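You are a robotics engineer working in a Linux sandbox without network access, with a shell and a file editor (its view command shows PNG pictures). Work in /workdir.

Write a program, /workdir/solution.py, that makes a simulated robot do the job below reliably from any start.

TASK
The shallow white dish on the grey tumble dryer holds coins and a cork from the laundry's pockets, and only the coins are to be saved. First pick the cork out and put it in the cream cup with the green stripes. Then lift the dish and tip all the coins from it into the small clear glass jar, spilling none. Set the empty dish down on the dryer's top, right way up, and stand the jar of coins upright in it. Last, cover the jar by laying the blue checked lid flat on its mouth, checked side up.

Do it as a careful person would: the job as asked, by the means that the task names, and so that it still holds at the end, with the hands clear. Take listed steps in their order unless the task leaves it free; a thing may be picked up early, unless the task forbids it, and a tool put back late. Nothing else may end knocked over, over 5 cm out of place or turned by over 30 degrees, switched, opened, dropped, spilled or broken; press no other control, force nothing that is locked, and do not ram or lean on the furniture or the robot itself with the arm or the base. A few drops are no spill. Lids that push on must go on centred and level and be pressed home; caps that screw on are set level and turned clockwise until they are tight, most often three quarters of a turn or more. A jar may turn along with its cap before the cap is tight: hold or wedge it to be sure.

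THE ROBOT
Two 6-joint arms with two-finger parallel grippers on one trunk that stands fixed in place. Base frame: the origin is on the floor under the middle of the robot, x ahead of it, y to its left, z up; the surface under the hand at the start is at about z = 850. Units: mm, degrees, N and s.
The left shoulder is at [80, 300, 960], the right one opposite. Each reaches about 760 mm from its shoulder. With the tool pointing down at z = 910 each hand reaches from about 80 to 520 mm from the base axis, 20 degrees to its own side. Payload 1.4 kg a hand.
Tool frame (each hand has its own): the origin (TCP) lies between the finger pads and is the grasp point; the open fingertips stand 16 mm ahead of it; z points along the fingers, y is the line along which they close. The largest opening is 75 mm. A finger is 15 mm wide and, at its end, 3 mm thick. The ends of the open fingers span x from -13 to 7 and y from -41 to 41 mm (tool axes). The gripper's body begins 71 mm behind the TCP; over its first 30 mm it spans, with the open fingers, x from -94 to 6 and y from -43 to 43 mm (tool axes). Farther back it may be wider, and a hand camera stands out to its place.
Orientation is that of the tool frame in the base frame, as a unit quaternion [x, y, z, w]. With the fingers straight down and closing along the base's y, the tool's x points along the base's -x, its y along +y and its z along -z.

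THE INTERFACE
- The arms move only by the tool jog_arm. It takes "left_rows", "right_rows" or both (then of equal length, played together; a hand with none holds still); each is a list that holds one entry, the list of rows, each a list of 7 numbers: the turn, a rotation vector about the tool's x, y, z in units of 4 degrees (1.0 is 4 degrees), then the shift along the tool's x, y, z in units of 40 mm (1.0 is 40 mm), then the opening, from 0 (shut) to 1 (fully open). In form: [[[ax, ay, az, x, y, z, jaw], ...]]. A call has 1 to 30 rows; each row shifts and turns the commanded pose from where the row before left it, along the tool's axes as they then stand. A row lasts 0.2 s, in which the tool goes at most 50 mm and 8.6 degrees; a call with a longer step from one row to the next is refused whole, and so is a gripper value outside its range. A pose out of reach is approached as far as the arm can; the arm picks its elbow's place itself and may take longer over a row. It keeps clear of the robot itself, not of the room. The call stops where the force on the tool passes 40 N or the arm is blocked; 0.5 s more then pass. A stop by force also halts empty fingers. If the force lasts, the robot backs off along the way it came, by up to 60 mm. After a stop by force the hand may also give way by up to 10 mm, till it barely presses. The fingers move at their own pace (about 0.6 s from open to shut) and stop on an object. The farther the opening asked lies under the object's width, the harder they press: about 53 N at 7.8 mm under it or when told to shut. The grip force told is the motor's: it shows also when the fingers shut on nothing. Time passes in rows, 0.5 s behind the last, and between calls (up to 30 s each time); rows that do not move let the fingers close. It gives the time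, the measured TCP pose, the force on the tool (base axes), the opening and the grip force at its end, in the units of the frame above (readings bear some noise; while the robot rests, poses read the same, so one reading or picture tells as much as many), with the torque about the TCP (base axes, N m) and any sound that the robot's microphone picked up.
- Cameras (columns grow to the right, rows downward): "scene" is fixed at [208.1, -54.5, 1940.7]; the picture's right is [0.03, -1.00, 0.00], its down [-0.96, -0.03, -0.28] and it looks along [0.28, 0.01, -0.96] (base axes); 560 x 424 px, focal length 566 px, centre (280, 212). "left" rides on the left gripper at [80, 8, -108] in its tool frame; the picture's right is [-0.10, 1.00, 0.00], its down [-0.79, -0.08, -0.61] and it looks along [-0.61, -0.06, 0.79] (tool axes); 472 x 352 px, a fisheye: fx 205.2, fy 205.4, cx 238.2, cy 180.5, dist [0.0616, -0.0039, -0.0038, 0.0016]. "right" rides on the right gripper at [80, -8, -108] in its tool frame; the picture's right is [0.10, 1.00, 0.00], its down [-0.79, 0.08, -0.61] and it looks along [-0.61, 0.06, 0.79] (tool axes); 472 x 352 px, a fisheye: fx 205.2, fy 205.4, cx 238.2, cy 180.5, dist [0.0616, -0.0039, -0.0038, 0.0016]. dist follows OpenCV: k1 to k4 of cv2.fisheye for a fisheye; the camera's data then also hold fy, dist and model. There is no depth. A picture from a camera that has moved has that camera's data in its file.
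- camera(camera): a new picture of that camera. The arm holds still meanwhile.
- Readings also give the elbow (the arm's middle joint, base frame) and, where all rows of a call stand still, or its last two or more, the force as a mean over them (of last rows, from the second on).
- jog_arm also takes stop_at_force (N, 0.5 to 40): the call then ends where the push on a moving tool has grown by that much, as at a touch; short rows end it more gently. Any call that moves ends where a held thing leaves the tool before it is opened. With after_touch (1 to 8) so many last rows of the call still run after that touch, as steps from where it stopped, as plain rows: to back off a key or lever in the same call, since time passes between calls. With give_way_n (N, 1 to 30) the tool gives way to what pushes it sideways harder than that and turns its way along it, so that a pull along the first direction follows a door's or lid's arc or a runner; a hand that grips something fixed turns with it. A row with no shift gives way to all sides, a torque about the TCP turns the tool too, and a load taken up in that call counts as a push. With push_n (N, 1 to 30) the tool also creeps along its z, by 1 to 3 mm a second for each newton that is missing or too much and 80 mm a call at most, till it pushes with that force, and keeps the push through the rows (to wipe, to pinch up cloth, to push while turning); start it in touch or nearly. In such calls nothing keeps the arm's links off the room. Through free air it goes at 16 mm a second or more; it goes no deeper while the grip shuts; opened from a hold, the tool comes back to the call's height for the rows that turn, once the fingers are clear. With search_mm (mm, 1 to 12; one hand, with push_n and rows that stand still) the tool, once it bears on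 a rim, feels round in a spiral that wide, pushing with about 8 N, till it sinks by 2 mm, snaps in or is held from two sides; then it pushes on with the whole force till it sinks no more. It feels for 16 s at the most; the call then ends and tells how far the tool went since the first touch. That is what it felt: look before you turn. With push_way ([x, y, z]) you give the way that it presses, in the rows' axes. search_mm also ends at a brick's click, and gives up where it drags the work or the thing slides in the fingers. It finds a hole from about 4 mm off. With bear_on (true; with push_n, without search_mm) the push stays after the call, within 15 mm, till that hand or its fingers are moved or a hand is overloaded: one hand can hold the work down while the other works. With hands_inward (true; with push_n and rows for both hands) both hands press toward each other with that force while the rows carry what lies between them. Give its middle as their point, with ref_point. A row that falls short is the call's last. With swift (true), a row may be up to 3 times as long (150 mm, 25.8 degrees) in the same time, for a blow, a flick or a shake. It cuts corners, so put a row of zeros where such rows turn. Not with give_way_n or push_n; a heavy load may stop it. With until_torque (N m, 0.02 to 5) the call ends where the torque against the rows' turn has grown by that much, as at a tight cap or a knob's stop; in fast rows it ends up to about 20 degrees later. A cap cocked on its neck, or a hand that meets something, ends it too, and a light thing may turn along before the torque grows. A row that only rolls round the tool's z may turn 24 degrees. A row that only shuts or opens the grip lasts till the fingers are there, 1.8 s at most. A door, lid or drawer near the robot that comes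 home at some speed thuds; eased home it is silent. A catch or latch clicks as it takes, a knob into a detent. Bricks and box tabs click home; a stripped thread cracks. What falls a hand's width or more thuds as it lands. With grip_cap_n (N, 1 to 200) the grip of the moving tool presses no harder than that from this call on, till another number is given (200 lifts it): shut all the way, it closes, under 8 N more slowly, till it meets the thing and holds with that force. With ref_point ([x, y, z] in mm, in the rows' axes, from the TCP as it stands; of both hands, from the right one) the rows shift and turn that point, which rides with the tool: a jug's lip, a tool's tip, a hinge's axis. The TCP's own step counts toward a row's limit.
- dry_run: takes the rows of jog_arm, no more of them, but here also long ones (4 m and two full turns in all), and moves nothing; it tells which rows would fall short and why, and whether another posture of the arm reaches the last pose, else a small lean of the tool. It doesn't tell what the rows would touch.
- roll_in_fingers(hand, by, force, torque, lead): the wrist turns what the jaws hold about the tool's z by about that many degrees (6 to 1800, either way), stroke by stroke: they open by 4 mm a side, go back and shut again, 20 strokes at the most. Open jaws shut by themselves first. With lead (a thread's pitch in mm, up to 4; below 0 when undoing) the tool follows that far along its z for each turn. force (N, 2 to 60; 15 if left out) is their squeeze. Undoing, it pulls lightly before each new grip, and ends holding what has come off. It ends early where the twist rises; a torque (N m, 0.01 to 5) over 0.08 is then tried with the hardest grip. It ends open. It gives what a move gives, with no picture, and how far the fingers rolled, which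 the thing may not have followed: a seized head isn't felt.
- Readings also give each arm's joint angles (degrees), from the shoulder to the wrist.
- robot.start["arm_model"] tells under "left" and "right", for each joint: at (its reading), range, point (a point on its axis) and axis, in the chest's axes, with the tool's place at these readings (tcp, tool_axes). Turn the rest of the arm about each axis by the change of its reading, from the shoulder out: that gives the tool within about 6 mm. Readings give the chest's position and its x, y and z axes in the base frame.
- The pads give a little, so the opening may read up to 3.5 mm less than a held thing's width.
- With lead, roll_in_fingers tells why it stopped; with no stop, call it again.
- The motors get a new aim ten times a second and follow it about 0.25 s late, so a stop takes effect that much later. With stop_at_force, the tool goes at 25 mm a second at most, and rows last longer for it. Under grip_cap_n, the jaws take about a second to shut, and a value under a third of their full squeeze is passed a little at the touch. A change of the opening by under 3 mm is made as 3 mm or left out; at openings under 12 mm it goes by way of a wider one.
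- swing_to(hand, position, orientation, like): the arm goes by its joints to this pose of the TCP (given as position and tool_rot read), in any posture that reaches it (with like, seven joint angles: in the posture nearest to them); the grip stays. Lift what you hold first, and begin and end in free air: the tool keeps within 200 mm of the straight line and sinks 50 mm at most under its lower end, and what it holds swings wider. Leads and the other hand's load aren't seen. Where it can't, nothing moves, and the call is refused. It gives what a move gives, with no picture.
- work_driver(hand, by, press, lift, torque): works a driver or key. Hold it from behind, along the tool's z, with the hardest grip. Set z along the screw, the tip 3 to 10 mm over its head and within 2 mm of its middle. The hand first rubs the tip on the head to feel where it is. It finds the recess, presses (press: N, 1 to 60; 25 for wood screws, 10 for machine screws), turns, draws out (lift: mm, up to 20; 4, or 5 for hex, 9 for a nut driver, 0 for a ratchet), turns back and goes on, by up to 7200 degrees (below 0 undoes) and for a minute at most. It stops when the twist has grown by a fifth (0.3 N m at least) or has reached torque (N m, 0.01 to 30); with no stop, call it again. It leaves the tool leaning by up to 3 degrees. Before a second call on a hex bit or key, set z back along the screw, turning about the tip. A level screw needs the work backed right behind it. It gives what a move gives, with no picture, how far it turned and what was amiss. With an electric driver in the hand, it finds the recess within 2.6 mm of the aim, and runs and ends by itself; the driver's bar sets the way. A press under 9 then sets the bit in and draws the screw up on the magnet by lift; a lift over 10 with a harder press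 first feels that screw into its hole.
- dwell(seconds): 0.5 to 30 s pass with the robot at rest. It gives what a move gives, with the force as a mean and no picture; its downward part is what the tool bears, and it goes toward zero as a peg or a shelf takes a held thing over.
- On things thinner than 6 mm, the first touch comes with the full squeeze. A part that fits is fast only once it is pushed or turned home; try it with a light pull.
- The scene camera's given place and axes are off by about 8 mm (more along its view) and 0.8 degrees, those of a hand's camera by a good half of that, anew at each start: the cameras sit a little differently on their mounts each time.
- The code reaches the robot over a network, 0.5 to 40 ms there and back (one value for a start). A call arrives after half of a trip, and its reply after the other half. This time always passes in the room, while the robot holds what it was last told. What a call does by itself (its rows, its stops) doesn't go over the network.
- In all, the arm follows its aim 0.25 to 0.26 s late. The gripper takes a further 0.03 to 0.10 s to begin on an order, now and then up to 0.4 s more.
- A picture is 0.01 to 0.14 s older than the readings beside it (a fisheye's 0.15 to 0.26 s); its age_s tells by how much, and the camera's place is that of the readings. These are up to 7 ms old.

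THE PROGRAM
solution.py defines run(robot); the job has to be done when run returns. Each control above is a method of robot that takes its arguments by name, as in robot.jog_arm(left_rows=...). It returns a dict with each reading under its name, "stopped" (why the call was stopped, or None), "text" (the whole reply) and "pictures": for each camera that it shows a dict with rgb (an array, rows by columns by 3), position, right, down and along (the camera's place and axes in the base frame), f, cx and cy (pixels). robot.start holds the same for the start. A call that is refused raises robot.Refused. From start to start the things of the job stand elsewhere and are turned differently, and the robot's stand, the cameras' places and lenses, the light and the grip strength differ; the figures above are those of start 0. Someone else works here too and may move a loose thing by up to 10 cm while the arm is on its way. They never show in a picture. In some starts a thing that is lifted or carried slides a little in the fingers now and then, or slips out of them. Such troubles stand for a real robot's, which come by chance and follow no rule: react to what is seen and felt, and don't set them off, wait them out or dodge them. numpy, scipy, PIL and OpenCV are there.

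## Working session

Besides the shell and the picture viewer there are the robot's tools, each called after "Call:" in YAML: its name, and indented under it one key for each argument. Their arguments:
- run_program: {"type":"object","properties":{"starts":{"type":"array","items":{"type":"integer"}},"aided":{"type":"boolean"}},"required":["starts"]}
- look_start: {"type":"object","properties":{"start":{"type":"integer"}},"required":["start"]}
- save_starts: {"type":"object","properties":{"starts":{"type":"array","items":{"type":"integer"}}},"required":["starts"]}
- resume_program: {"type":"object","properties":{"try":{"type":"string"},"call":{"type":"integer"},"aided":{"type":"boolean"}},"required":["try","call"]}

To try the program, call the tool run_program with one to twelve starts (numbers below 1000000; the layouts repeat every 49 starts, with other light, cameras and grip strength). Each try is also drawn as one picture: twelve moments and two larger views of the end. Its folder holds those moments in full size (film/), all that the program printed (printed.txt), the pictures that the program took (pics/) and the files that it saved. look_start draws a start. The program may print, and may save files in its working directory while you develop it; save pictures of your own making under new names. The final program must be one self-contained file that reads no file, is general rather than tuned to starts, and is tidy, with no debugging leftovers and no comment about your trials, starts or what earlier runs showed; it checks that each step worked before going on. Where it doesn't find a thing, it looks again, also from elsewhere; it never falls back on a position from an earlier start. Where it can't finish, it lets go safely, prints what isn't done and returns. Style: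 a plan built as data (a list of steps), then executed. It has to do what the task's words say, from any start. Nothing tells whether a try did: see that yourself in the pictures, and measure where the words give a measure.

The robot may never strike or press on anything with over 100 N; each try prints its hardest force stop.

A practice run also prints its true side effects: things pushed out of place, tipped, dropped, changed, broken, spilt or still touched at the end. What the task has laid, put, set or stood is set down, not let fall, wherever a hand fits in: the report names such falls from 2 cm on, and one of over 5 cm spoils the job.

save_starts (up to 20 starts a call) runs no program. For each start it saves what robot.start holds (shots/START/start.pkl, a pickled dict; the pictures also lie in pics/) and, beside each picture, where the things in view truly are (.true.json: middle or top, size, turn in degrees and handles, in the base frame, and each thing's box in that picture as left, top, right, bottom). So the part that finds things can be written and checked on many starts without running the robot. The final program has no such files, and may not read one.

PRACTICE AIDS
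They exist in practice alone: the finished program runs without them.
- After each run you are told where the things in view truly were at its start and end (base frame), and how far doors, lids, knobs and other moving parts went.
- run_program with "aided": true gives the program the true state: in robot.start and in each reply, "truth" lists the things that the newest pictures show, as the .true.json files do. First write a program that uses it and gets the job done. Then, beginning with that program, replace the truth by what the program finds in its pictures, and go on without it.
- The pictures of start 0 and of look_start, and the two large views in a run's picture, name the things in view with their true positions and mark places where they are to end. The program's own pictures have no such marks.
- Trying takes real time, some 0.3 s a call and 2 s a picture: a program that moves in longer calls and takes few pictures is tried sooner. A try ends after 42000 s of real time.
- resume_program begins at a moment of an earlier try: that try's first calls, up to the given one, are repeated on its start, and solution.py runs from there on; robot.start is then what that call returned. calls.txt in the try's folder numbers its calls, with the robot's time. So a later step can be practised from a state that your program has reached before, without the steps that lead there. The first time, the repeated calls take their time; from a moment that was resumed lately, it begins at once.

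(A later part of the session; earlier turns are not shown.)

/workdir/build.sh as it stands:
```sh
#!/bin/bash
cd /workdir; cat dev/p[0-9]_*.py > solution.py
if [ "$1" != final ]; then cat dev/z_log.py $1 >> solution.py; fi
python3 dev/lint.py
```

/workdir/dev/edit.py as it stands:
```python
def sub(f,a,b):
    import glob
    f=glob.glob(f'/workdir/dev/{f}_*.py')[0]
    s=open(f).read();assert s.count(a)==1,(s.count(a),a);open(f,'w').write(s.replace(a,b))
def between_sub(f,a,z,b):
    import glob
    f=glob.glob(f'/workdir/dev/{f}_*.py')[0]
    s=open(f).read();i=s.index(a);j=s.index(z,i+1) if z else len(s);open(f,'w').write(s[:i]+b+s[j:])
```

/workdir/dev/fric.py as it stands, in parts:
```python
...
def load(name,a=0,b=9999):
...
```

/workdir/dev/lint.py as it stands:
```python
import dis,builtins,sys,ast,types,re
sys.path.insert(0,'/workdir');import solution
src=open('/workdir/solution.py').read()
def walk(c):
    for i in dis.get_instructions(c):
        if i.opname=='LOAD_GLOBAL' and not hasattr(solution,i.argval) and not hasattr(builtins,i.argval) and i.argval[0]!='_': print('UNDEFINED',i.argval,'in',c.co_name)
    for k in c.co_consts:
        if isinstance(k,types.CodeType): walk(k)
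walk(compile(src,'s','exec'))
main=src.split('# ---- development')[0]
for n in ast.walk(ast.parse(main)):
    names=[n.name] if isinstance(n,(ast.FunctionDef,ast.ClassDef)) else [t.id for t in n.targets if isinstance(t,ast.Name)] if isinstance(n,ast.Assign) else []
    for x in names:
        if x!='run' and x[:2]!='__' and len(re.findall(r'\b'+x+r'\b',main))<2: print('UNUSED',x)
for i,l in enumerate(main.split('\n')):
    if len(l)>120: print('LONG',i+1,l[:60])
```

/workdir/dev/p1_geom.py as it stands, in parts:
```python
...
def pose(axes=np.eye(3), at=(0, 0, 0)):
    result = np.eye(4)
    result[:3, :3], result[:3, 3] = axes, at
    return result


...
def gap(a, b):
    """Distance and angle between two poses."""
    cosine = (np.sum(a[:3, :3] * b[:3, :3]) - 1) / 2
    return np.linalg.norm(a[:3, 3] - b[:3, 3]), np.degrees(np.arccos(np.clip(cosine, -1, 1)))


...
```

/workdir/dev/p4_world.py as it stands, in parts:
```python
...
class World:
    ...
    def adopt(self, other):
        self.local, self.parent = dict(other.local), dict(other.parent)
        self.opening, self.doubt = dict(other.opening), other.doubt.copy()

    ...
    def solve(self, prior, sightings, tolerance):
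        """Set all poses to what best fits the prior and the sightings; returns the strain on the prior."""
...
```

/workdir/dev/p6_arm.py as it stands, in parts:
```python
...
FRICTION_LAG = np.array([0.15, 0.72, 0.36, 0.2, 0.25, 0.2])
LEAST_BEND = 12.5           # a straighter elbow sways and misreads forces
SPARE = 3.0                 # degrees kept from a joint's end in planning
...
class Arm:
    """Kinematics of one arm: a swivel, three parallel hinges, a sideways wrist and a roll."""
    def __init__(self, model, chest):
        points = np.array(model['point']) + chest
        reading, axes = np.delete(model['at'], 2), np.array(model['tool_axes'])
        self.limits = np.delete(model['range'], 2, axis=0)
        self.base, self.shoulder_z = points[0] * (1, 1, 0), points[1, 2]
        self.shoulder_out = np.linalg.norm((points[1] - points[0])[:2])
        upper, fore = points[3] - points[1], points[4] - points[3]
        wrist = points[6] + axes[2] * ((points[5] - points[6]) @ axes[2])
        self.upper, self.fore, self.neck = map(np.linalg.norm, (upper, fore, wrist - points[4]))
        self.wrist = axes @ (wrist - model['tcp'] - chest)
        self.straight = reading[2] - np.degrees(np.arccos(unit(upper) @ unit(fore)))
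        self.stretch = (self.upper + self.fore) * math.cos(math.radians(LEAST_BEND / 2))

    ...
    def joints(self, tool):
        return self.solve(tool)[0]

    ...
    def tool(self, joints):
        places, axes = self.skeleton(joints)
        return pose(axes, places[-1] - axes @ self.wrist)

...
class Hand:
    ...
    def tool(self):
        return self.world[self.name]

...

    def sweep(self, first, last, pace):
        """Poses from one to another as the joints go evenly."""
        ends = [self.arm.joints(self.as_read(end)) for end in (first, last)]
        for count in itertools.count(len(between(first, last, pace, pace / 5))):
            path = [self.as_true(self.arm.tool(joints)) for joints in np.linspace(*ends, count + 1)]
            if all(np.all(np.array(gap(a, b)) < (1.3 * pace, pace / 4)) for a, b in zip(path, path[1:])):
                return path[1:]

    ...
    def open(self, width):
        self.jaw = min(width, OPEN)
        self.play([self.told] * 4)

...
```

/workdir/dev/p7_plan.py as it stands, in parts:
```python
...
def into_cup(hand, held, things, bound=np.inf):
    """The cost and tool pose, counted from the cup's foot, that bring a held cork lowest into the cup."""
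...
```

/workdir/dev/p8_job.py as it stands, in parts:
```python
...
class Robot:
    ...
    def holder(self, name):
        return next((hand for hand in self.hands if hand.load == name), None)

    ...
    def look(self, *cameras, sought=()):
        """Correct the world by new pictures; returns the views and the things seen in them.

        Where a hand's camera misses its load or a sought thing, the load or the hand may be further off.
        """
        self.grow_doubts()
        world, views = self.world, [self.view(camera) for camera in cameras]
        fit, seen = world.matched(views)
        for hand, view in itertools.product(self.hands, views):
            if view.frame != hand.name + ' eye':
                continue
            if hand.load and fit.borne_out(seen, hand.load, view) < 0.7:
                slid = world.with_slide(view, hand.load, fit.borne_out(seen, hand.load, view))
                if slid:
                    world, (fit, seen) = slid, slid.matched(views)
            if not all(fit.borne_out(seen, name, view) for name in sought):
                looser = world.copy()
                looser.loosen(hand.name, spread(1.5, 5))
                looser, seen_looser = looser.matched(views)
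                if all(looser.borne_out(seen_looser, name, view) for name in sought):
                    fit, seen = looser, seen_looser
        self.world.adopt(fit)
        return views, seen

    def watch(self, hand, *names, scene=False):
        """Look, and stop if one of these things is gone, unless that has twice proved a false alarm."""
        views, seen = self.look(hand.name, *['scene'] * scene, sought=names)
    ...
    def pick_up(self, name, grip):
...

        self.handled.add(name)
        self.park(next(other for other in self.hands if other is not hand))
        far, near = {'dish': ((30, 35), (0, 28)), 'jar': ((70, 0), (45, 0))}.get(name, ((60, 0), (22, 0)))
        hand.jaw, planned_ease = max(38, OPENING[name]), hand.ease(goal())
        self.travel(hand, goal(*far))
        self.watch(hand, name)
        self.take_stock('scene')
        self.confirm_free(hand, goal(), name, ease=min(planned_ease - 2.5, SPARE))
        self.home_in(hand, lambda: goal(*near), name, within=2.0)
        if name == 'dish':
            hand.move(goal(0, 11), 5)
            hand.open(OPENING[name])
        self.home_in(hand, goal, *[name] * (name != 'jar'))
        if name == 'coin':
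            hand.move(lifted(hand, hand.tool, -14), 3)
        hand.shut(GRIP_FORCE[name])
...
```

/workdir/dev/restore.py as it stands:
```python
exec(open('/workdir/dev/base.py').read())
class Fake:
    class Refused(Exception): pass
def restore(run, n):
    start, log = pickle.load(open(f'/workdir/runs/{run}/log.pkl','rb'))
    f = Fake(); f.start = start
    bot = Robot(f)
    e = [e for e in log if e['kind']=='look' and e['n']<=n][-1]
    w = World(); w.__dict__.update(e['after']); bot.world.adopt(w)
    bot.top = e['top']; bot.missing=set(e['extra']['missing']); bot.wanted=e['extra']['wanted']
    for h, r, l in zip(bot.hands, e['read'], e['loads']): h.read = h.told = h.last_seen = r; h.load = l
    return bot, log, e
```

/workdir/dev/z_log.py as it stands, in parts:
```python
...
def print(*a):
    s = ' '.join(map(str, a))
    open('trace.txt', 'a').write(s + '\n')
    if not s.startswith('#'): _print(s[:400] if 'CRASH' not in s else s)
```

```bash
cd /workdir && cat > dev/t_err2.py <<'EOF'
exec(open('/workdir/dev/restore.py').read())
np.set_printoptions(suppress=True,precision=1,linewidth=200)
data=pickle.load(open('/workdir/dev/err.pkl','rb'))
out=[]
for run,h,model,chest,rows in data:
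    arm=Arm(model,chest)
    for (n0,r0,t0,_),(n1,r1,t1,_) in zip(rows,rows[1:]):
        if gap(r0,r1)[1]>12 or gap(r0,r1)[0]>90: continue
        b0,b1=[arm.joints(r)[2]-arm.straight for r in (r0,r1)]
        ch=(t1[:3,3]-r1[:3,3])-(t0[:3,3]-r0[:3,3])
        d=arm.solve(t0)[1]-arm.solve(r0)[1]; drot=arm.solve(pose(t0[:3,:3],r0[:3,3]))[1]-arm.solve(r0)[1]
        out.append((np.linalg.norm(ch),min(b0,b1),b0,b1,d,drot,run[4:],h[0],n1,ch))
for lo,hi in ((0,16),(16,20),(20,25),(25,30),(30,40),(40,60),(60,180)):
    v=[o[0] for o in out if lo<=o[1]<hi]; print(lo,hi,len(v),np.percentile(v,(50,90,100)))
for o in sorted(out,key=lambda o:-o[0])[:22]: print(np.array(o[:6])[[0,2,3,4,5]],*o[6:])
print(sorted({(o[6],o[7],round(o[4]/4)*4) for o in out if o[1]<20}))
EOF
python3 dev/t_err2.py
```

```text
0 16 33 [ 1.5 11.6 30.4]
16 20 20 [ 1.2  3.1 11.2]
20 25 148 [ 1.3  2.8 15.3]
25 30 213 [1.3 2.6 6.2]
30 40 385 [1.  2.2 6.2]
40 60 527 [0.9 1.9 6.9]
60 180 2114 [ 0.9  1.9 10.2]
[30.4 12.5 29.2 50.6 25.8] start34 r 318 [22.6 13.  15.7]
[17.2 16.7 15.9 30.4 26.1] start34 r 42 [ -7.6  -3.9 -14.9]
[16.6 15.5 12.5 31.7 27.6] start34 r 295 [-13.6  -7.   -6.4]
[15.3 22.  23.7  6.  -7.3] start74 r 57 [  4.   -2.5 -14.5]
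[12.2 39.9 15.5 21.  27.8] start34 r 284 [-6.8 -4.1 -9.3]
[11.2 22.9 16.7 22.2 31.3] start34 r 31 [-10.3   2.7  -3.5]
[ 10.2 107.3 103.3   4.5  -1.5] start60 l 54 [5.9 5.2 6.6]
[ 9.2 31.6 15.2 29.2 16. ] start23 r 31 [-7.5 -3.2 -4.3]
[ 8.9 38.8 21.5 18.7 22.2] start34 r 94 [-7.5 -1.9 -4.3]
[  7.9  24.9  25.4  -6.4 -19.8] start121 l 99 [4.  6.6 1.5]
[ 7.2 93.3 94.2 21.2 25.4] start34 r 127 [ 0.1  7.2 -0.4]
[  7.  141.6 137.5 -17.4 -21.2] start109 r 175 [-0.7  0.9 -6.9]
[ 6.9 59.7 62.9  1.   1.7] start112 l 173 [-2.4  0.9  6.4]
[ 6.2 25.5 42.1 14.1 -3.8] start107 l 199 [-2.   4.6  3.7]
[ 6.2 39.7 32.3 11.8 13.1] start103 l 210 [-3.1  3.4 -4.1]
[  6.   20.   20.9 -15.8  -1.7] start27 l 81 [ 5.9 -0.2 -1.2]
[ 5.8 36.5 39.7 14.7 14.9] start103 l 206 [-1.7 -5.1  2.2]
[  5.2 101.2 103.5   8.6 -14.1] start74 r 178 [0.2 0.8 5.2]
[  5.1  43.5  28.   10.6 -12.3] start66 l 59 [ 1.  -4.9 -0.2]
[  5.   47.2  52.7 -10.3 -22.5] start23 l 35 [ 3.4  2.1 -3. ]
[  4.8 112.7 115.   13.4   0.9] start21 r 168 [ 0.5 -0.1 -4.8]
[ 4.6 16.8 12.5 17.5 25.4] start34 r 158 [-1.8 -3.1 -2.9]
[('start100', 'r', 4), ('start101', 'r', -4), ('start107', 'r', 16), ('start107', 'r', 20), ('start107', 'r', 24), ('start107', 'r', 28), ('start114', 'l', -8), ('start16', 'l', 0), ('start163', 'l', -4), ('start163', 'l', 0), ('start2', 'r', 4), ('start212', 'l', -4), ('start212', 'l', 0), ('start23', 'r', 28), ('start23', 'r', 40), ('start23', 'r', 44), ('start23', 'r', 48), ('start34', 'r', 16), ('start34', 'r', 20), ('start34', 'r', 24), ('start34', 'r', 32), ('start34', 'r', 40), ('start34', 'r', 48), ('start34', 'r', 52), ('start56', 'r', 24), ('start56', 'r', 28), ('start65', 'l', 0), ('start65', 'l', 4), ('start65', 'l', 8), ('start74', 'r', -4), ('start74', 'r', 0), ('start74', 'r', 4), ('start75', 'r', 20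), ('start76', 'l', 8)]
```

```bash
cd /workdir && cat > /tmp/e.py <<'EOF'
exec(open('/workdir/dev/edit.py').read())
sub('p6',"LEAST_BEND = 12.5           # a straighter elbow sways and misreads forces","LEAST_SLACK = 3.0           # mm short of full stretch; a straighter elbow sways and misreads forces")
sub('p6',"self.stretch = (self.upper + self.fore) * math.cos(math.radians(LEAST_BEND / 2))","self.stretch = self.upper + self.fore - LEAST_SLACK")
sub('p6',"""    def sweep(self""","""    def limit_reach(self):
        \"\"\"The further the wrist is off along the arm, the sooner stretching stops bringing the hand forward.\"\"\"
        off = self.arm.solve(pose(self.tool[:3, :3], self.read[:3, 3]))[1] - self.arm.solve(self.read)[1]
        self.arm.stretch = self.arm.upper + self.arm.fore - max(LEAST_SLACK, 0.4 * abs(off))

    def sweep(self""")
sub('p8',"""        self.world.adopt(fit)
        return views, seen""","""        self.world.adopt(fit)
        for hand in self.hands:
            if hand.name in cameras:
                hand.limit_reach()
        return views, seen""")
sub('p8',"ease=min(planned_ease - 2.5, SPARE))","ease=min(planned_ease - 2.5, SPARE + 1.5))")
EOF
python3 /tmp/e.py; ./build.sh
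cat > dev/t_cup2.py <<'EOF'
exec(open('/workdir/dev/restore.py').read())
for r in sorted(glob.glob('/workdir/runs/0[234]*')):
    try: start,log=pickle.load(open(r+'/log.pkl','rb'))
    except Exception: continue
    looks=[e for e in log if e.get('kind')=='look' and e['where'].endswith('move_cork') and 'cork' in e.get('loads',[])]
    if not looks or 'extra' not in looks[0]: continue
    try: bot,log,e=restore(r.split('/')[-1],looks[-1]['n'])
    except Exception as x: continue
    h=bot.holder('cork'); a=into_cup(h,bot.world.local['cork'],bot.things)[0]; s=h.arm.stretch; h.limit_reach()
    if s-h.arm.stretch<1: continue
    b=into_cup(h,bot.world.local['cork'],bot.things)[0]
    if b>20: print(r[-12:],round(s-h.arm.stretch,1),round(a),b.round())
EOF
python3 dev/t_cup2.py
```

```text
/021_start23 3.4 77 80.0
/022_start29 1.6 46 48.0
/022_start54 2.0 36 38.0
/026_start78 2.4 49 51.0
/029_start70 3.4 35 36.0
/030_start74 3.2 48 53.0
/032_start74 4.1 44 50.0
038_start115 3.1 25 26.0
038_start121 4.7 67 76.0
038_start148 1.9 42 43.0
/044_start34 5.9 53 58.0
```

Call:
run_program:
  starts: [34,23,121,30]
  aided: true

```text
start 34: the program ran to its end; ended at 371 s after 318 calls; force stops 0; side effects: none; picture: runs/045_start34/film.png
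truly, at the start (base frame, mm): cork middle [639.0, -202.0, 878.0], turned -90.0 degrees; rinsed cider cup middle [699.0, -52.0, 879.0], turned -73.0 degrees; trinket dish middle [627.0, -220.0, 862.0], turned -90.0 degrees; yoghurt jar middle [565.0, -68.0, 884.0], turned -9.0 degrees; coin middle [621.0, -234.0, 863.0], turned -170.0 degrees; coin middle [643.0, -236.0, 861.0], turned -51.0 degrees; tumble dryer top top [585.0, -50.0, 850.0], turned -90.0 degrees; spare jam lid middle [638.0, 76.0, 855.0], turned 75.0 degrees; tumble dryer water tank middle [368.0, 138.0, 768.0], slid to 0.0 (shut 0.0, open 200.0); tumble dryer program dial middle [286.0, -45.0, 776.0], turned to 0.0 degrees (shut 0.0, open 315.0); washing machine program dial middle [296.0, 605.0, 776.0], turned to 0.0 degrees (shut 0.0, open 315.0); guest towel middle [570.0, 600.0, 861.0], its own corners [[354.0, 726.0, 853.0], [355.0, 718.0, 859.0], [352.0, 713.0, 864.0], [370.0, 720.0, 870.0]], 26% lying open
truly, at the end (base frame, mm): cork middle [687.0, -43.0, 874.0], turned -127.0 degrees; rinsed cider cup middle [699.0, -52.0, 879.0], turned -73.0 degrees; trinket dish middle [443.0, 28.0, 862.0], turned -65.0 degrees; yoghurt jar middle [445.0, 29.0, 892.0], turned 16.0 degrees; coin middle [441.0, 39.0, 863.0], turned -66.0 degrees; coin middle [448.0, 17.0, 870.0], turned -105.0 degrees; coin middle [443.0, 39.0, 865.0], turned -148.0 degrees; tumble dryer top top [585.0, -50.0, 850.0], turned -90.0 degrees; spare jam lid middle [445.0, 31.0, 931.0], turned 61.0 degrees; guest towel middle [570.0, 600.0, 861.0], its own corners [[354.0, 726.0, 853.0], [355.0, 718.0, 859.0], [352.0, 713.0, 864.0], [370.0, 720.0, 870.0]], 26% lying open
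truly, parts that move: tumble dryer water tank slides from 0 (shut) to 200 (open) mm: 0 at the start, 0 to 0 on the way, 0 at the end; tumble dryer program dial turns from 0 (shut) to 315 (open) degrees: 0 at the start, 0 to 0 on the way, 0 at the end; washing machine program dial turns from 0 (shut) to 315 (open) degrees: 0 at the start, 0 to 0 on the way, 0 at the end; washing machine start button slides from 0 (shut) to 2 (open) mm: -0 at the start, -0 to -0 on the way, -0 at the end; washing machine power button slides from 0 (shut) to 2 (open) mm: -0 at the start, -0 to -0 on the way, -0 at the end; tumble dryer start button slides from 0 (shut) to 2 (open) mm: -0 at the start, -0 to -0 on the way, -0 at the end; tumble dryer power button slides from 0 (shut) to 2 (open) mm: -0 at the start, -0 to -0 on the way, -0 at the end; washing machine soap drawer slides from 0 (shut) to 200 (open) mm: 0 at the start, 0 to 0 on the way, 0 at the end
  !! setback #21 succeeds>move_cork>take>pick_up>confirm_free: ('the place chosen for the right hand does not do any more',)
Setback: the place chosen for the right hand does not do any more.
  !! #237 succeeds>stack>stand>put_down>travel ['stopped in row 5 (right hand): the held thing left the tool; the commanded pose is now the measured one']
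  !! setback #237 succeeds>stack>stand>put_down>travel: ('the jar slipped out of the fingers',)
Setback: the jar slipped out of the fingers.
All steps are done.

start 23: the program ran to its end; ended at 435 s after 331 calls; force stops 0; side effects: none; picture: runs/045_start23/film.png
truly, at the start (base frame, mm): cork middle [705.0, -52.0, 878.0], turned -90.0 degrees; rinsed cider cup middle [784.0, 106.0, 879.0], turned -144.0 degrees; trinket dish middle [693.0, -70.0, 862.0], turned -90.0 degrees; yoghurt jar middle [612.0, 130.0, 884.0], turned 39.0 degrees; coin middle [687.0, -84.0, 863.0], turned -170.0 degrees; coin middle [709.0, -86.0, 861.0], turned -51.0 degrees; tumble dryer top top [585.0, 100.0, 850.0], turned -90.0 degrees; spare jam lid middle [632.0, 274.0, 855.0], turned 153.0 degrees; tumble dryer water tank middle [368.0, 288.0, 768.0], slid to 0.0 (shut 0.0, open 200.0); tumble dryer start button middle [294.0, -155.0, 760.0], slid to -0.0 (shut 0.0, open 2.0); tumble dryer program dial middle [286.0, 105.0, 776.0], turned to 0.0 degrees (shut 0.0, open 315.0)
truly, at the end (base frame, mm): cork middle [797.0, 116.0, 874.0], turned -135.0 degrees; rinsed cider cup middle [784.0, 106.0, 879.0], turned -144.0 degrees; trinket dish middle [468.0, 242.0, 862.0], turned -71.0 degrees; yoghurt jar middle [468.0, 241.0, 892.0], turned 48.0 degrees; coin middle [477.0, 241.0, 863.0], turned 145.0 degrees; coin middle [464.0, 236.0, 867.0], turned -18.0 degrees; coin middle [461.0, 233.0, 865.0], turned 61.0 degrees; tumble dryer top top [585.0, 100.0, 850.0], turned -90.0 degrees; spare jam lid middle [469.0, 240.0, 931.0], turned 168.0 degrees; tumble dryer water tank middle [368.0, 288.0, 768.0], slid to 0.0 (shut 0.0, open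 200.0); guest towel middle [570.0, 750.0, 861.0], its own corners [[354.0, 876.0, 853.0], [355.0, 868.0, 859.0], [352.0, 863.0, 864.0], [370.0, 870.0, 870.0]], 26% lying open; tumble dryer program dial middle [286.0, 105.0, 776.0], turned to 0.0 degrees (shut 0.0, open 315.0)
truly, parts that move: tumble dryer water tank slides from 0 (shut) to 200 (open) mm: 0 at the start, 0 to 0 on the way, 0 at the end; tumble dryer start button slides from 0 (shut) to 2 (open) mm: -0 at the start, -0 to -0 on the way, -0 at the end; tumble dryer program dial turns from 0 (shut) to 315 (open) degrees: 0 at the start, 0 to 0 on the way, 0 at the end; tumble dryer power button slides from 0 (shut) to 2 (open) mm: -0 at the start, -0 to -0 on the way, -0 at the end; washing machine start button slides from 0 (shut) to 2 (open) mm: -0 at the start, -0 to -0 on the way, -0 at the end; washing machine power button slides from 0 (shut) to 2 (open) mm: -0 at the start, -0 to -0 on the way, -0 at the end; washing machine program dial turns from 0 (shut) to 315 (open) degrees: 0 at the start, 0 to 0 on the way, 0 at the end
  !! setback #20 succeeds>move_cork>take>pick_up>confirm_free: ('the place chosen for the right hand does not do any more',)
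Setback: the place chosen for the right hand does not do any more.
All steps are done.

start 121: the program ran to its end; ended at 431 s after 313 calls; force stops 0; side effects: none; picture: runs/045_start121/film.png
truly, at the start (base frame, mm): cork middle [705.0, -52.0, 878.0], turned -90.0 degrees; rinsed cider cup middle [784.0, 106.0, 879.0], turned -144.0 degrees; trinket dish middle [693.0, -70.0, 862.0], turned -90.0 degrees; yoghurt jar middle [612.0, 130.0, 884.0], turned 39.0 degrees; coin middle [687.0, -84.0, 863.0], turned -170.0 degrees; coin middle [709.0, -86.0, 861.0], turned -51.0 degrees; tumble dryer top top [585.0, 100.0, 850.0], turned -90.0 degrees; spare jam lid middle [632.0, 274.0, 855.0], turned 153.0 degrees; tumble dryer water tank middle [368.0, 288.0, 768.0], slid to 0.0 (shut 0.0, open 200.0); tumble dryer start button middle [294.0, -155.0, 760.0], slid to -0.0 (shut 0.0, open 2.0); tumble dryer program dial middle [286.0, 105.0, 776.0], turned to 0.0 degrees (shut 0.0, open 315.0)
truly, at the end (base frame, mm): cork middle [807.0, 111.0, 874.0], turned -101.0 degrees; rinsed cider cup middle [784.0, 107.0, 879.0], turned -148.0 degrees; trinket dish middle [473.0, 222.0, 862.0], turned -76.0 degrees; yoghurt jar middle [473.0, 222.0, 892.0], turned 45.0 degrees; coin middle [468.0, 214.0, 863.0], turned -140.0 degrees; coin middle [482.0, 216.0, 867.0], turned 52.0 degrees; coin middle [481.0, 227.0, 865.0], turned -47.0 degrees; tumble dryer top top [585.0, 100.0, 850.0], turned -90.0 degrees; spare jam lid middle [472.0, 222.0, 931.0], turned 144.0 degrees; tumble dryer water tank middle [368.0, 288.0, 768.0], slid to 0.0 (shut 0.0, open 200.0); guest towel middle [570.0, 750.0, 861.0], its own corners [[354.0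, 876.0, 853.0], [355.0, 868.0, 859.0], [352.0, 863.0, 864.0], [370.0, 870.0, 870.0]], 26% lying open
truly, parts that move: tumble dryer water tank slides from 0 (shut) to 200 (open) mm: 0 at the start, 0 to 0 on the way, 0 at the end; tumble dryer start button slides from 0 (shut) to 2 (open) mm: -0 at the start, -0 to -0 on the way, -0 at the end; tumble dryer program dial turns from 0 (shut) to 315 (open) degrees: 0 at the start, 0 to 0 on the way, 0 at the end; tumble dryer power button slides from 0 (shut) to 2 (open) mm: -0 at the start, -0 to -0 on the way, -0 at the end; washing machine start button slides from 0 (shut) to 2 (open) mm: -0 at the start, -0 to -0 on the way, -0 at the end; washing machine power button slides from 0 (shut) to 2 (open) mm: -0 at the start, -0 to -0 on the way, -0 at the end; washing machine program dial turns from 0 (shut) to 315 (open) degrees: 0 at the start, 0 to 0 on the way, 0 at the end
  !! setback #20 succeeds>move_cork>take>pick_up>confirm_free: ('the place chosen for the right hand does not do any more',)
Setback: the place chosen for the right hand does not do any more.
All steps are done.

start 30: the program ran to its end; ended at 369 s after 288 calls; force stops 0; side effects: none; picture: runs/045_start30/film.png
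truly, at the start (base frame, mm): cork middle [621.0, -152.0, 878.0], turned -90.0 degrees; rinsed cider cup middle [811.0, 81.0, 879.0], turned -12.0 degrees; trinket dish middle [609.0, -170.0, 862.0], turned -90.0 degrees; yoghurt jar middle [577.0, -45.0, 884.0], turned -21.0 degrees; coin middle [603.0, -184.0, 863.0], turned -170.0 degrees; coin middle [625.0, -186.0, 861.0], turned -51.0 degrees; tumble dryer top top [585.0, 0.0, 850.0], turned -90.0 degrees; spare jam lid middle [575.0, 200.0, 855.0], turned 38.0 degrees; tumble dryer water tank middle [368.0, 188.0, 768.0], slid to 0.0 (shut 0.0, open 200.0); tumble dryer program dial middle [286.0, 5.0, 776.0], turned to 0.0 degrees (shut 0.0, open 315.0); guest towel middle [570.0, 650.0, 861.0], its own corners [[354.0, 776.0, 853.0], [355.0, 768.0, 859.0], [352.0, 763.0, 864.0], [370.0, 770.0, 870.0]], 26% lying open
truly, at the end (base frame, mm): cork middle [786.0, 91.0, 876.0], turned -89.0 degrees; rinsed cider cup middle [811.0, 81.0, 879.0], turned -12.0 degrees; trinket dish middle [476.0, 63.0, 862.0], turned -63.0 degrees; yoghurt jar middle [475.0, 64.0, 892.0], turned -6.0 degrees; coin middle [471.0, 73.0, 863.0], turned -144.0 degrees; coin middle [483.0, 59.0, 867.0], turned -57.0 degrees; coin middle [478.0, 55.0, 864.0], turned -75.0 degrees; tumble dryer top top [585.0, 0.0, 850.0], turned -90.0 degrees; spare jam lid middle [476.0, 64.0, 931.0], turned 21.0 degrees; tumble dryer water tank middle [368.0, 188.0, 768.0], slid to 0.0 (shut 0.0, open 200.0)
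truly, parts that move: tumble dryer water tank slides from 0 (shut) to 200 (open) mm: 0 at the start, 0 to 0 on the way, 0 at the end; tumble dryer program dial turns from 0 (shut) to 315 (open) degrees: 0 at the start, 0 to 0 on the way, 0 at the end; washing machine start button slides from 0 (shut) to 2 (open) mm: -0 at the start, -0 to -0 on the way, -0 at the end; washing machine power button slides from 0 (shut) to 2 (open) mm: -0 at the start, -0 to -0 on the way, -0 at the end; washing machine program dial turns from 0 (shut) to 315 (open) degrees: 0 at the start, 0 to 0 on the way, 0 at the end; tumble dryer start button slides from 0 (shut) to 2 (open) mm: -0 at the start, -0 to -0 on the way, -0 at the end; tumble dryer power button slides from 0 (shut) to 2 (open) mm: -0 at the start, -0 to -0 on the way, -0 at the end
All steps are done.
```

```bash
cd /workdir && ./build.sh final && cp solution.py dev/final_v3.txt; grep -c -E "_pk|truth" solution.py
```

```text
0
```

Call:
run_program:
  starts: [35,36,37,38,39]

```text
start 35: the program ran to its end; ended at 290 s after 260 calls; force stops 0; side effects: none; picture: runs/046_start35/film.png
truly, at the start (base frame, mm): cork middle [617.0, -202.0, 878.0], turned -90.0 degrees; rinsed cider cup middle [764.0, -48.0, 879.0], turned 21.0 degrees; trinket dish middle [605.0, -220.0, 862.0], turned -90.0 degrees; yoghurt jar middle [480.0, 23.0, 884.0], turned 37.0 degrees; coin middle [599.0, -234.0, 863.0], turned -170.0 degrees; coin middle [621.0, -236.0, 861.0], turned -51.0 degrees; tumble dryer top top [585.0, -50.0, 850.0], turned -90.0 degrees; spare jam lid middle [671.0, 199.0, 855.0], turned 140.0 degrees; tumble dryer water tank middle [368.0, 138.0, 768.0], slid to 0.0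 (shut 0.0, open 200.0); tumble dryer program dial middle [286.0, -45.0, 776.0], turned to 0.0 degrees (shut 0.0, open 315.0); washing machine program dial middle [296.0, 605.0, 776.0], turned to 0.0 degrees (shut 0.0, open 315.0); guest towel middle [570.0, 600.0, 861.0], its own corners [[354.0, 726.0, 853.0], [355.0, 718.0, 859.0], [352.0, 713.0, 864.0], [370.0, 720.0, 870.0]], 26% lying open
truly, at the end (base frame, mm): cork middle [752.0, -51.0, 874.0], turned -124.0 degrees; rinsed cider cup middle [764.0, -48.0, 879.0], turned 21.0 degrees; trinket dish middle [400.0, 147.0, 862.0], turned -44.0 degrees; yoghurt jar middle [400.0, 147.0, 892.0], turned 47.0 degrees; coin middle [409.0, 149.0, 863.0], turned 64.0 degrees; coin middle [415.0, 151.0, 876.0], turned -76.0 degrees; coin middle [397.0, 144.0, 865.0], turned 144.0 degrees; tumble dryer top top [585.0, -50.0, 850.0], turned -90.0 degrees; spare jam lid middle [400.0, 148.0, 931.0], turned 126.0 degrees; guest towel middle [570.0, 600.0, 861.0], its own corners [[354.0, 726.0, 853.0], [355.0, 718.0, 859.0], [352.0, 713.0, 864.0], [370.0, 720.0, 870.0]], 26% lying open; tumble dryer start button middle [294.0, -305.0, 760.0], slid to -0.0 (shut 0.0, open 2.0); tumble dryer power button middle [294.0, -200.0, 760.0], slid to -0.0 (shut 0.0, open 2.0); tumble dryer water tank middle [368.0, 138.0, 768.0], slid to 0.0 (shut 0.0, open 200.0)
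truly, parts that move: tumble dryer water tank slides from 0 (shut) to 200 (open) mm: 0 at the start, 0 to 0 on the way, 0 at the end; tumble dryer program dial turns from 0 (shut) to 315 (open) degrees: 0 at the start, 0 to 0 on the way, 0 at the end; washing machine program dial turns from 0 (shut) to 315 (open) degrees: 0 at the start, 0 to 0 on the way, 0 at the end; washing machine start button slides from 0 (shut) to 2 (open) mm: -0 at the start, -0 to -0 on the way, -0 at the end; washing machine power button slides from 0 (shut) to 2 (open) mm: -0 at the start, -0 to -0 on the way, -0 at the end; tumble dryer start button slides from 0 (shut) to 2 (open) mm: -0 at the start, -0 to -0 on the way, -0 at the end; tumble dryer power button slides from 0 (shut) to 2 (open) mm: -0 at the start, -0 to -0 on the way, -0 at the end
All steps are done.

start 36: the program ran to its end; ended at 320 s after 267 calls; force stops 0; side effects: none; picture: runs/046_start36/film.png
truly, at the start (base frame, mm): cork middle [625.0, -102.0, 878.0], turned -90.0 degrees; rinsed cider cup middle [765.0, -23.0, 879.0], turned -46.0 degrees; trinket dish middle [613.0, -120.0, 862.0], turned -90.0 degrees; yoghurt jar middle [504.0, -28.0, 884.0], turned -172.0 degrees; coin middle [607.0, -134.0, 863.0], turned -170.0 degrees; coin middle [629.0, -136.0, 861.0], turned -51.0 degrees; tumble dryer top top [585.0, 50.0, 850.0], turned -90.0 degrees; spare jam lid middle [623.0, 206.0, 855.0], turned -15.0 degrees; tumble dryer water tank middle [368.0, 238.0, 768.0], slid to 0.0 (shut 0.0, open 200.0); tumble dryer program dial middle [286.0, 55.0, 776.0], turned to 0.0 degrees (shut 0.0, open 315.0); guest towel middle [570.0, 700.0, 861.0], its own corners [[354.0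, 826.0, 853.0], [355.0, 818.0, 859.0], [352.0, 813.0, 864.0], [370.0, 820.0, 870.0]], 26% lying open
truly, at the end (base frame, mm): cork middle [751.0, -9.0, 874.0], turned -53.0 degrees; rinsed cider cup middle [765.0, -23.0, 879.0], turned -46.0 degrees; trinket dish middle [401.0, 99.0, 862.0], turned -79.0 degrees; yoghurt jar middle [402.0, 100.0, 892.0], turned -165.0 degrees; coin middle [411.0, 98.0, 863.0], turned 162.0 degrees; coin middle [392.0, 102.0, 867.0], turned -112.0 degrees; coin middle [392.0, 104.0, 864.0], turned -176.0 degrees; tumble dryer top top [585.0, 50.0, 850.0], turned -90.0 degrees; spare jam lid middle [404.0, 99.0, 931.0], turned -35.0 degrees; guest towel middle [570.0, 700.0, 861.0], its own corners [[354.0, 826.0, 853.0], [355.0, 818.0, 859.0], [352.0, 813.0, 864.0], [370.0, 820.0, 870.0]], 26% lying open; tumble dryer water tank middle [368.0, 238.0, 768.0], slid to 0.0 (shut 0.0, open 200.0)
truly, parts that move: tumble dryer water tank slides from 0 (shut) to 200 (open) mm: 0 at the start, 0 to 0 on the way, 0 at the end; tumble dryer program dial turns from 0 (shut) to 315 (open) degrees: 0 at the start, 0 to 0 on the way, 0 at the end; washing machine start button slides from 0 (shut) to 2 (open) mm: -0 at the start, -0 to -0 on the way, -0 at the end; washing machine power button slides from 0 (shut) to 2 (open) mm: -0 at the start, -0 to -0 on the way, -0 at the end; tumble dryer start button slides from 0 (shut) to 2 (open) mm: -0 at the start, -0 to -0 on the way, -0 at the end; tumble dryer power button slides from 0 (shut) to 2 (open) mm: -0 at the start, -0 to -0 on the way, -0 at the end; tumble dryer door turns from 0 (shut) to 130 (open) degrees: 0 at the start, 0 to 0 on the way, 0 at the end
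All steps are done.

start 37: the program ran to its end; ended at 311 s after 241 calls; force stops 0; side effects: none; picture: runs/046_start37/film.png
truly, at the start (base frame, mm): cork middle [658.0, -252.0, 878.0], turned -90.0 degrees; rinsed cider cup middle [813.0, -176.0, 879.0], turned 91.0 degrees; trinket dish middle [646.0, -270.0, 862.0], turned -90.0 degrees; yoghurt jar middle [582.0, -94.0, 884.0], turned 159.0 degrees; coin middle [640.0, -284.0, 863.0], turned -170.0 degrees; coin middle [662.0, -286.0, 861.0], turned -51.0 degrees; tumble dryer top top [585.0, -100.0, 850.0], turned -90.0 degrees; spare jam lid middle [728.0, 31.0, 855.0], turned -62.0 degrees; tumble dryer water tank middle [368.0, 88.0, 768.0], slid to 0.0 (shut 0.0, open 200.0); tumble dryer program dial middle [286.0, -95.0, 776.0], turned to 0.0 degrees (shut 0.0, open 315.0); washing machine program dial middle [296.0, 555.0, 776.0], turned to 0.0 degrees (shut 0.0, open 315.0); guest towel middle [570.0, 550.0, 861.0], its own corners [[354.0, 676.0, 853.0], [355.0, 668.0, 859.0], [352.0, 663.0, 864.0], [370.0, 670.0, 870.0]], 26% lying open; washing machine soap drawer middle [387.0, 736.0, 770.0], slid to 0.0 (shut 0.0, open 200.0)
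truly, at the end (base frame, mm): cork middle [819.0, -202.0, 876.0], turned -121.0 degrees; rinsed cider cup middle [813.0, -177.0, 879.0], turned 91.0 degrees; trinket dish middle [517.0, 41.0, 862.0], turned -58.0 degrees; yoghurt jar middle [519.0, 40.0, 892.0], turned 174.0 degrees; coin middle [514.0, 32.0, 863.0], turned 108.0 degrees; coin middle [516.0, 33.0, 867.0], turned -90.0 degrees; tumble dryer top top [585.0, -100.0, 850.0], turned -90.0 degrees; spare jam lid middle [728.0, 31.0, 855.0], turned -62.0 degrees; washing machine program dial middle [296.0, 555.0, 776.0], turned to 0.0 degrees (shut 0.0, open 315.0); washing machine power button middle [304.0, 400.0, 760.0], slid to -0.0 (shut 0.0, open 2.0); guest towel middle [570.0, 550.0, 861.0], its own corners [[354.0, 676.0, 853.0], [355.0, 668.0, 859.0], [352.0, 663.0, 864.0], [370.0, 670.0, 870.0]], 26% lying open; tumble dryer start button middle [294.0, -355.0, 760.0], slid to -0.0 (shut 0.0, open 2.0); washing machine start button middle [304.0, 295.0, 760.0], slid to -0.0 (shut 0.0, open 2.0); washing machine soap drawer middle [387.0, 736.0, 770.0], slid to 0.0 (shut 0.0, open 200.0)
truly, parts that move: tumble dryer water tank slides from 0 (shut) to 200 (open) mm: 0 at the start, 0 to 0 on the way, 0 at the end; tumble dryer program dial turns from 0 (shut) to 315 (open) degrees: 0 at the start, 0 to 0 on the way, 0 at the end; washing machine program dial turns from 0 (shut) to 315 (open) degrees: 0 at the start, 0 to 0 on the way, 0 at the end; washing machine soap drawer slides from 0 (shut) to 200 (open) mm: 0 at the start, 0 to 0 on the way, 0 at the end; washing machine start button slides from 0 (shut) to 2 (open) mm: -0 at the start, -0 to -0 on the way, -0 at the end; washing machine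 power button slides from 0 (shut) to 2 (open) mm: -0 at the start, -0 to -0 on the way, -0 at the end; tumble dryer power button slides from 0 (shut) to 2 (open) mm: -0 at the start, -0 to -0 on the way, -0 at the end; tumble dryer start button slides from 0 (shut) to 2 (open) mm: -0 at the start, -0 to -0 on the way, -0 at the end
Setback: no hand can bring the lid to its place.
Setback: no hand can bring the lid to its place.
Setback: no hand can bring the lid to its place.
Setback: no hand can bring the lid to its place.
Setback: no hand can bring the lid to its place.
Setback: no hand can bring the lid to its place.
Not done: lay the lid on the jar.

start 38: the program ran to its end; ended at 294 s after 248 calls; force stops 0; side effects: none; picture: runs/046_start38/film.png
truly, at the start (base frame, mm): cork middle [567.0, -152.0, 878.0], turned -90.0 degrees; rinsed cider cup middle [673.0, -16.0, 879.0], turned -49.0 degrees; trinket dish middle [555.0, -170.0, 862.0], turned -90.0 degrees; yoghurt jar middle [428.0, 40.0, 884.0], turned -167.0 degrees; coin middle [549.0, -184.0, 863.0], turned -170.0 degrees; coin middle [571.0, -186.0, 861.0], turned -51.0 degrees; tumble dryer top top [585.0, 0.0, 850.0], turned -90.0 degrees; spare jam lid middle [484.0, 146.0, 855.0], turned 118.0 degrees; tumble dryer start button middle [294.0, -255.0, 760.0], slid to -0.0 (shut 0.0, open 2.0); tumble dryer water tank middle [368.0, 188.0, 768.0], slid to 0.0 (shut 0.0, open 200.0); tumble dryer power button middle [294.0, -150.0, 760.0], slid to -0.0 (shut 0.0, open 2.0); tumble dryer program dial middle [286.0, 5.0, 776.0], turned to 0.0 degrees (shut 0.0, open 315.0); washing machine program dial middle [296.0, 655.0, 776.0], turned to 0.0 degrees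 (shut 0.0, open 315.0); guest towel middle [570.0, 650.0, 861.0], its own corners [[354.0, 776.0, 853.0], [355.0, 768.0, 859.0], [352.0, 763.0, 864.0], [370.0, 770.0, 870.0]], 26% lying open
truly, at the end (base frame, mm): cork middle [671.0, -3.0, 874.0], turned -125.0 degrees; rinsed cider cup middle [673.0, -16.0, 879.0], turned -49.0 degrees; trinket dish middle [404.0, -126.0, 862.0], turned -58.0 degrees; yoghurt jar middle [404.0, -125.0, 892.0], turned 177.0 degrees; coin middle [409.0, -131.0, 863.0], turned 112.0 degrees; coin middle [411.0, -133.0, 866.0], turned -35.0 degrees; coin middle [393.0, -121.0, 872.0], turned 128.0 degrees; tumble dryer top top [585.0, 0.0, 850.0], turned -90.0 degrees; spare jam lid middle [402.0, -124.0, 931.0], turned 90.0 degrees; guest towel middle [570.0, 650.0, 861.0], its own corners [[354.0, 776.0, 853.0], [355.0, 768.0, 859.0], [352.0, 763.0, 864.0], [370.0, 770.0, 870.0]], 26% lying open; tumble dryer water tank middle [368.0, 188.0, 768.0], slid to 0.0 (shut 0.0, open 200.0)
truly, parts that move: tumble dryer start button slides from 0 (shut) to 2 (open) mm: -0 at the start, -0 to -0 on the way, -0 at the end; tumble dryer water tank slides from 0 (shut) to 200 (open) mm: 0 at the start, 0 to 0 on the way, 0 at the end; tumble dryer power button slides from 0 (shut) to 2 (open) mm: -0 at the start, -0 to -0 on the way, -0 at the end; tumble dryer program dial turns from 0 (shut) to 315 (open) degrees: 0 at the start, 0 to 0 on the way, 0 at the end; washing machine program dial turns from 0 (shut) to 315 (open) degrees: 0 at the start, 0 to 0 on the way, 0 at the end; washing machine start button slides from 0 (shut) to 2 (open) mm: -0 at the start, -0 to -0 on the way, -0 at the end; washing machine power button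 slides from 0 (shut) to 2 (open) mm: -0 at the start, -0 to -0 on the way, -0 at the end; washing machine soap drawer slides from 0 (shut) to 200 (open) mm: 0 at the start, 0 to 0 on the way, 0 at the end
All steps are done.

start 39: the program ran to its end; ended at 329 s after 280 calls; force stops 0; side effects: none; picture: runs/046_start39/film.png
truly, at the start (base frame, mm): cork middle [551.0, -102.0, 878.0], turned -90.0 degrees; rinsed cider cup middle [662.0, 106.0, 879.0], turned 104.0 degrees; trinket dish middle [539.0, -120.0, 862.0], turned -90.0 degrees; yoghurt jar middle [411.0, 83.0, 884.0], turned -46.0 degrees; coin middle [533.0, -134.0, 863.0], turned -170.0 degrees; coin middle [555.0, -136.0, 861.0], turned -51.0 degrees; tumble dryer top top [585.0, 50.0, 850.0], turned -90.0 degrees; spare jam lid middle [496.0, 202.0, 855.0], turned 177.0 degrees; tumble dryer water tank middle [368.0, 238.0, 768.0], slid to 0.0 (shut 0.0, open 200.0); washing machine start button middle [304.0, 445.0, 760.0], slid to -0.0 (shut 0.0, open 2.0); tumble dryer program dial middle [286.0, 55.0, 776.0], turned to 0.0 degrees (shut 0.0, open 315.0); washing machine power button middle [304.0, 550.0, 760.0], slid to -0.0 (shut 0.0, open 2.0); guest towel middle [570.0, 700.0, 861.0], its own corners [[354.0, 826.0, 853.0], [355.0, 818.0, 859.0], [352.0, 813.0, 864.0], [370.0, 820.0, 870.0]], 26% lying open
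truly, at the end (base frame, mm): cork middle [665.0, 95.0, 865.0], turned -53.0 degrees; rinsed cider cup middle [662.0, 106.0, 879.0], turned 104.0 degrees; trinket dish middle [390.0, -76.0, 862.0], turned -61.0 degrees; yoghurt jar middle [388.0, -77.0, 892.0], turned -63.0 degrees; coin middle [387.0, -79.0, 863.0], turned -3.0 degrees; coin middle [397.0, -71.0, 866.0], turned -127.0 degrees; coin middle [385.0, -85.0, 865.0], turned -135.0 degrees; tumble dryer top top [585.0, 50.0, 850.0], turned -90.0 degrees; spare jam lid middle [388.0, -77.0, 931.0], turned 141.0 degrees; guest towel middle [570.0, 700.0, 861.0], its own corners [[354.0, 826.0, 853.0], [355.0, 818.0, 859.0], [352.0, 813.0, 864.0], [370.0, 820.0, 870.0]], 26% lying open; tumble dryer water tank middle [368.0, 238.0, 768.0], slid to 0.0 (shut 0.0, open 200.0)
truly, parts that move: tumble dryer water tank slides from 0 (shut) to 200 (open) mm: 0 at the start, 0 to 0 on the way, 0 at the end; washing machine start button slides from 0 (shut) to 2 (open) mm: -0 at the start, -0 to -0 on the way, -0 at the end; tumble dryer program dial turns from 0 (shut) to 315 (open) degrees: 0 at the start, 0 to 0 on the way, 0 at the end; washing machine power button slides from 0 (shut) to 2 (open) mm: -0 at the start, -0 to -0 on the way, -0 at the end; tumble dryer start button slides from 0 (shut) to 2 (open) mm: -0 at the start, -0 to -0 on the way, -0 at the end; tumble dryer power button slides from 0 (shut) to 2 (open) mm: -0 at the start, -0 to -0 on the way, -0 at the end; washing machine program dial turns from 0 (shut) to 315 (open) degrees: 0 at the start, 0 to 0 on the way, 0 at the end; washing machine soap drawer slides from 0 (shut) to 200 (open) mm: 0 at the start, 0 to 0 on the way, 0 at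 the end
Setback: the place chosen for the left hand does not do any more.
All steps are done.
```

```bash
cd /workdir && ./build.sh; cat dev/z_log.py | head -70
```

```text
# ---- development logging
import pickle as _pk, sys as _sys, traceback as _tb
_LOG = []
_S = {'n': 0, 'truth': None, 't': 0, 'pics': []}
_NAMES = {'trinket dish': 'dish', 'yoghurt jar': 'jar', 'spare jam lid': 'lid', 'cork': 'cork', 'rinsed cider cup': 'cup'}
def _where():
    return '>'.join(f.name for f in _tb.extract_stack() if f.filename == _where.__code__.co_filename and f.name[0] not in '_<' and f.name not in ('run', 'watch', 'play', 'follow', 'execute', 'call', 'carry_out'))
class _Proxy:
    def __init__(s, r): s._r = r; s.start = r.start; s.Refused = r.Refused
    def __getattr__(s, k):
        def call(**kw):
            _S['n'] += 1
            r = getattr(s._r, k)(**kw)
            _S['truth'] = r.get('truth')
            if k == 'camera': _S['pics'].append(r['pictures'][kw['camera']])
            else:
                _S['t'] = r.get('time_s'); h = 'left' if 'left_rows' in kw else 'right'
                extra = [l for l in r['text'].split('\n') if not l.startswith(('left_', 'right_', 'chest', 'time', 'stops so far')) and 'joints allow' not in l]
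                _LOG.append(dict(kind='jog', n=_S['n'], where=_where(), hand=h, rows=kw.get(h + '_rows'), reply={a: b for a, b in r.items() if a != 'text'}))
                if extra: print(('#' if extra[0].startswith('heard') and len(extra) == 1 and 'tip_coins>' in _where() and 'take' not in _where() else '') + f"  !! #{_S['n']} {_where()}", extra)
            return r
        return call
_look = Robot.look
def _look2(self, *cams, **kw):
    _S['pics'] = []
    before = self.world.copy(); last_seen = [h.last_seen for h in self.hands]
    views, seen = _look(self, *cams, **kw)
    w = self.world
    _LOG.append(dict(kind='look', n=_S['n'], where=_where(), cams=cams, pics=list(_S['pics']), truth=_S['truth'], before=before.__dict__, after=w.copy().__dict__,
                     read=[h.read for h in self.hands], last_seen=last_seen, loads=[h.load for h in self.hands], top=self.top, extra=dict(wanted=list(self.wanted), missing=set(self.missing)), ways=[h.ways for h in self.hands], seen=[(views.index(s.view), s.name, w.support(s)) for s in seen]))
    o = f"#{_S['n']} {_S['t']}s {_where()} " + ' '.join(f"{s.view.frame[0]}:{s.name}{w.support(s):.2f}" for s in seen)
    for h in self.hands:
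        if h.name in cams: o += f" | dp {(h.tool[:3,3]-h.read[:3,3]).round(1)} dr {turn_vector(h.read[:3,:3].T@h.tool[:3,:3]).round(1)} w {h.width}"
    for t in _S['truth'] or []:
        n = _NAMES.get(t['name'])
        if n in w and n != 'cup': o += f" {n}{np.int32(np.round(apply(w[n], (0, 0, HEIGHT[n] / 2)) - t['centre']))}" + (f"t{lean(w[n]):.0f}/{t['tilt']}" if w.parent[n] else '')
    print(o)
    return views, seen
Robot.look = _look2
_init = Setback.__init__
def _init2(self, *a):
    _init(self, *a); print(f"  !! setback #{_S['n']} {_where()}:", a)
Setback.__init__ = _init2
_run = run
def run(robot):
    robot = _Proxy(robot)
    try: _run(robot)
    except Exception: print('!! CRASH', _tb.format_exc()[-700:])
    finally:
        _pk.dump((dict(robot.start), _LOG), open('log.pkl', 'wb'))
_lines = []
_print = print
def print(*a):
    s = ' '.join(map(str, a))
    open('trace.txt', 'a').write(s + '\n')
    if not s.startswith('#'): _print(s[:400] if 'CRASH' not in s else s)
```

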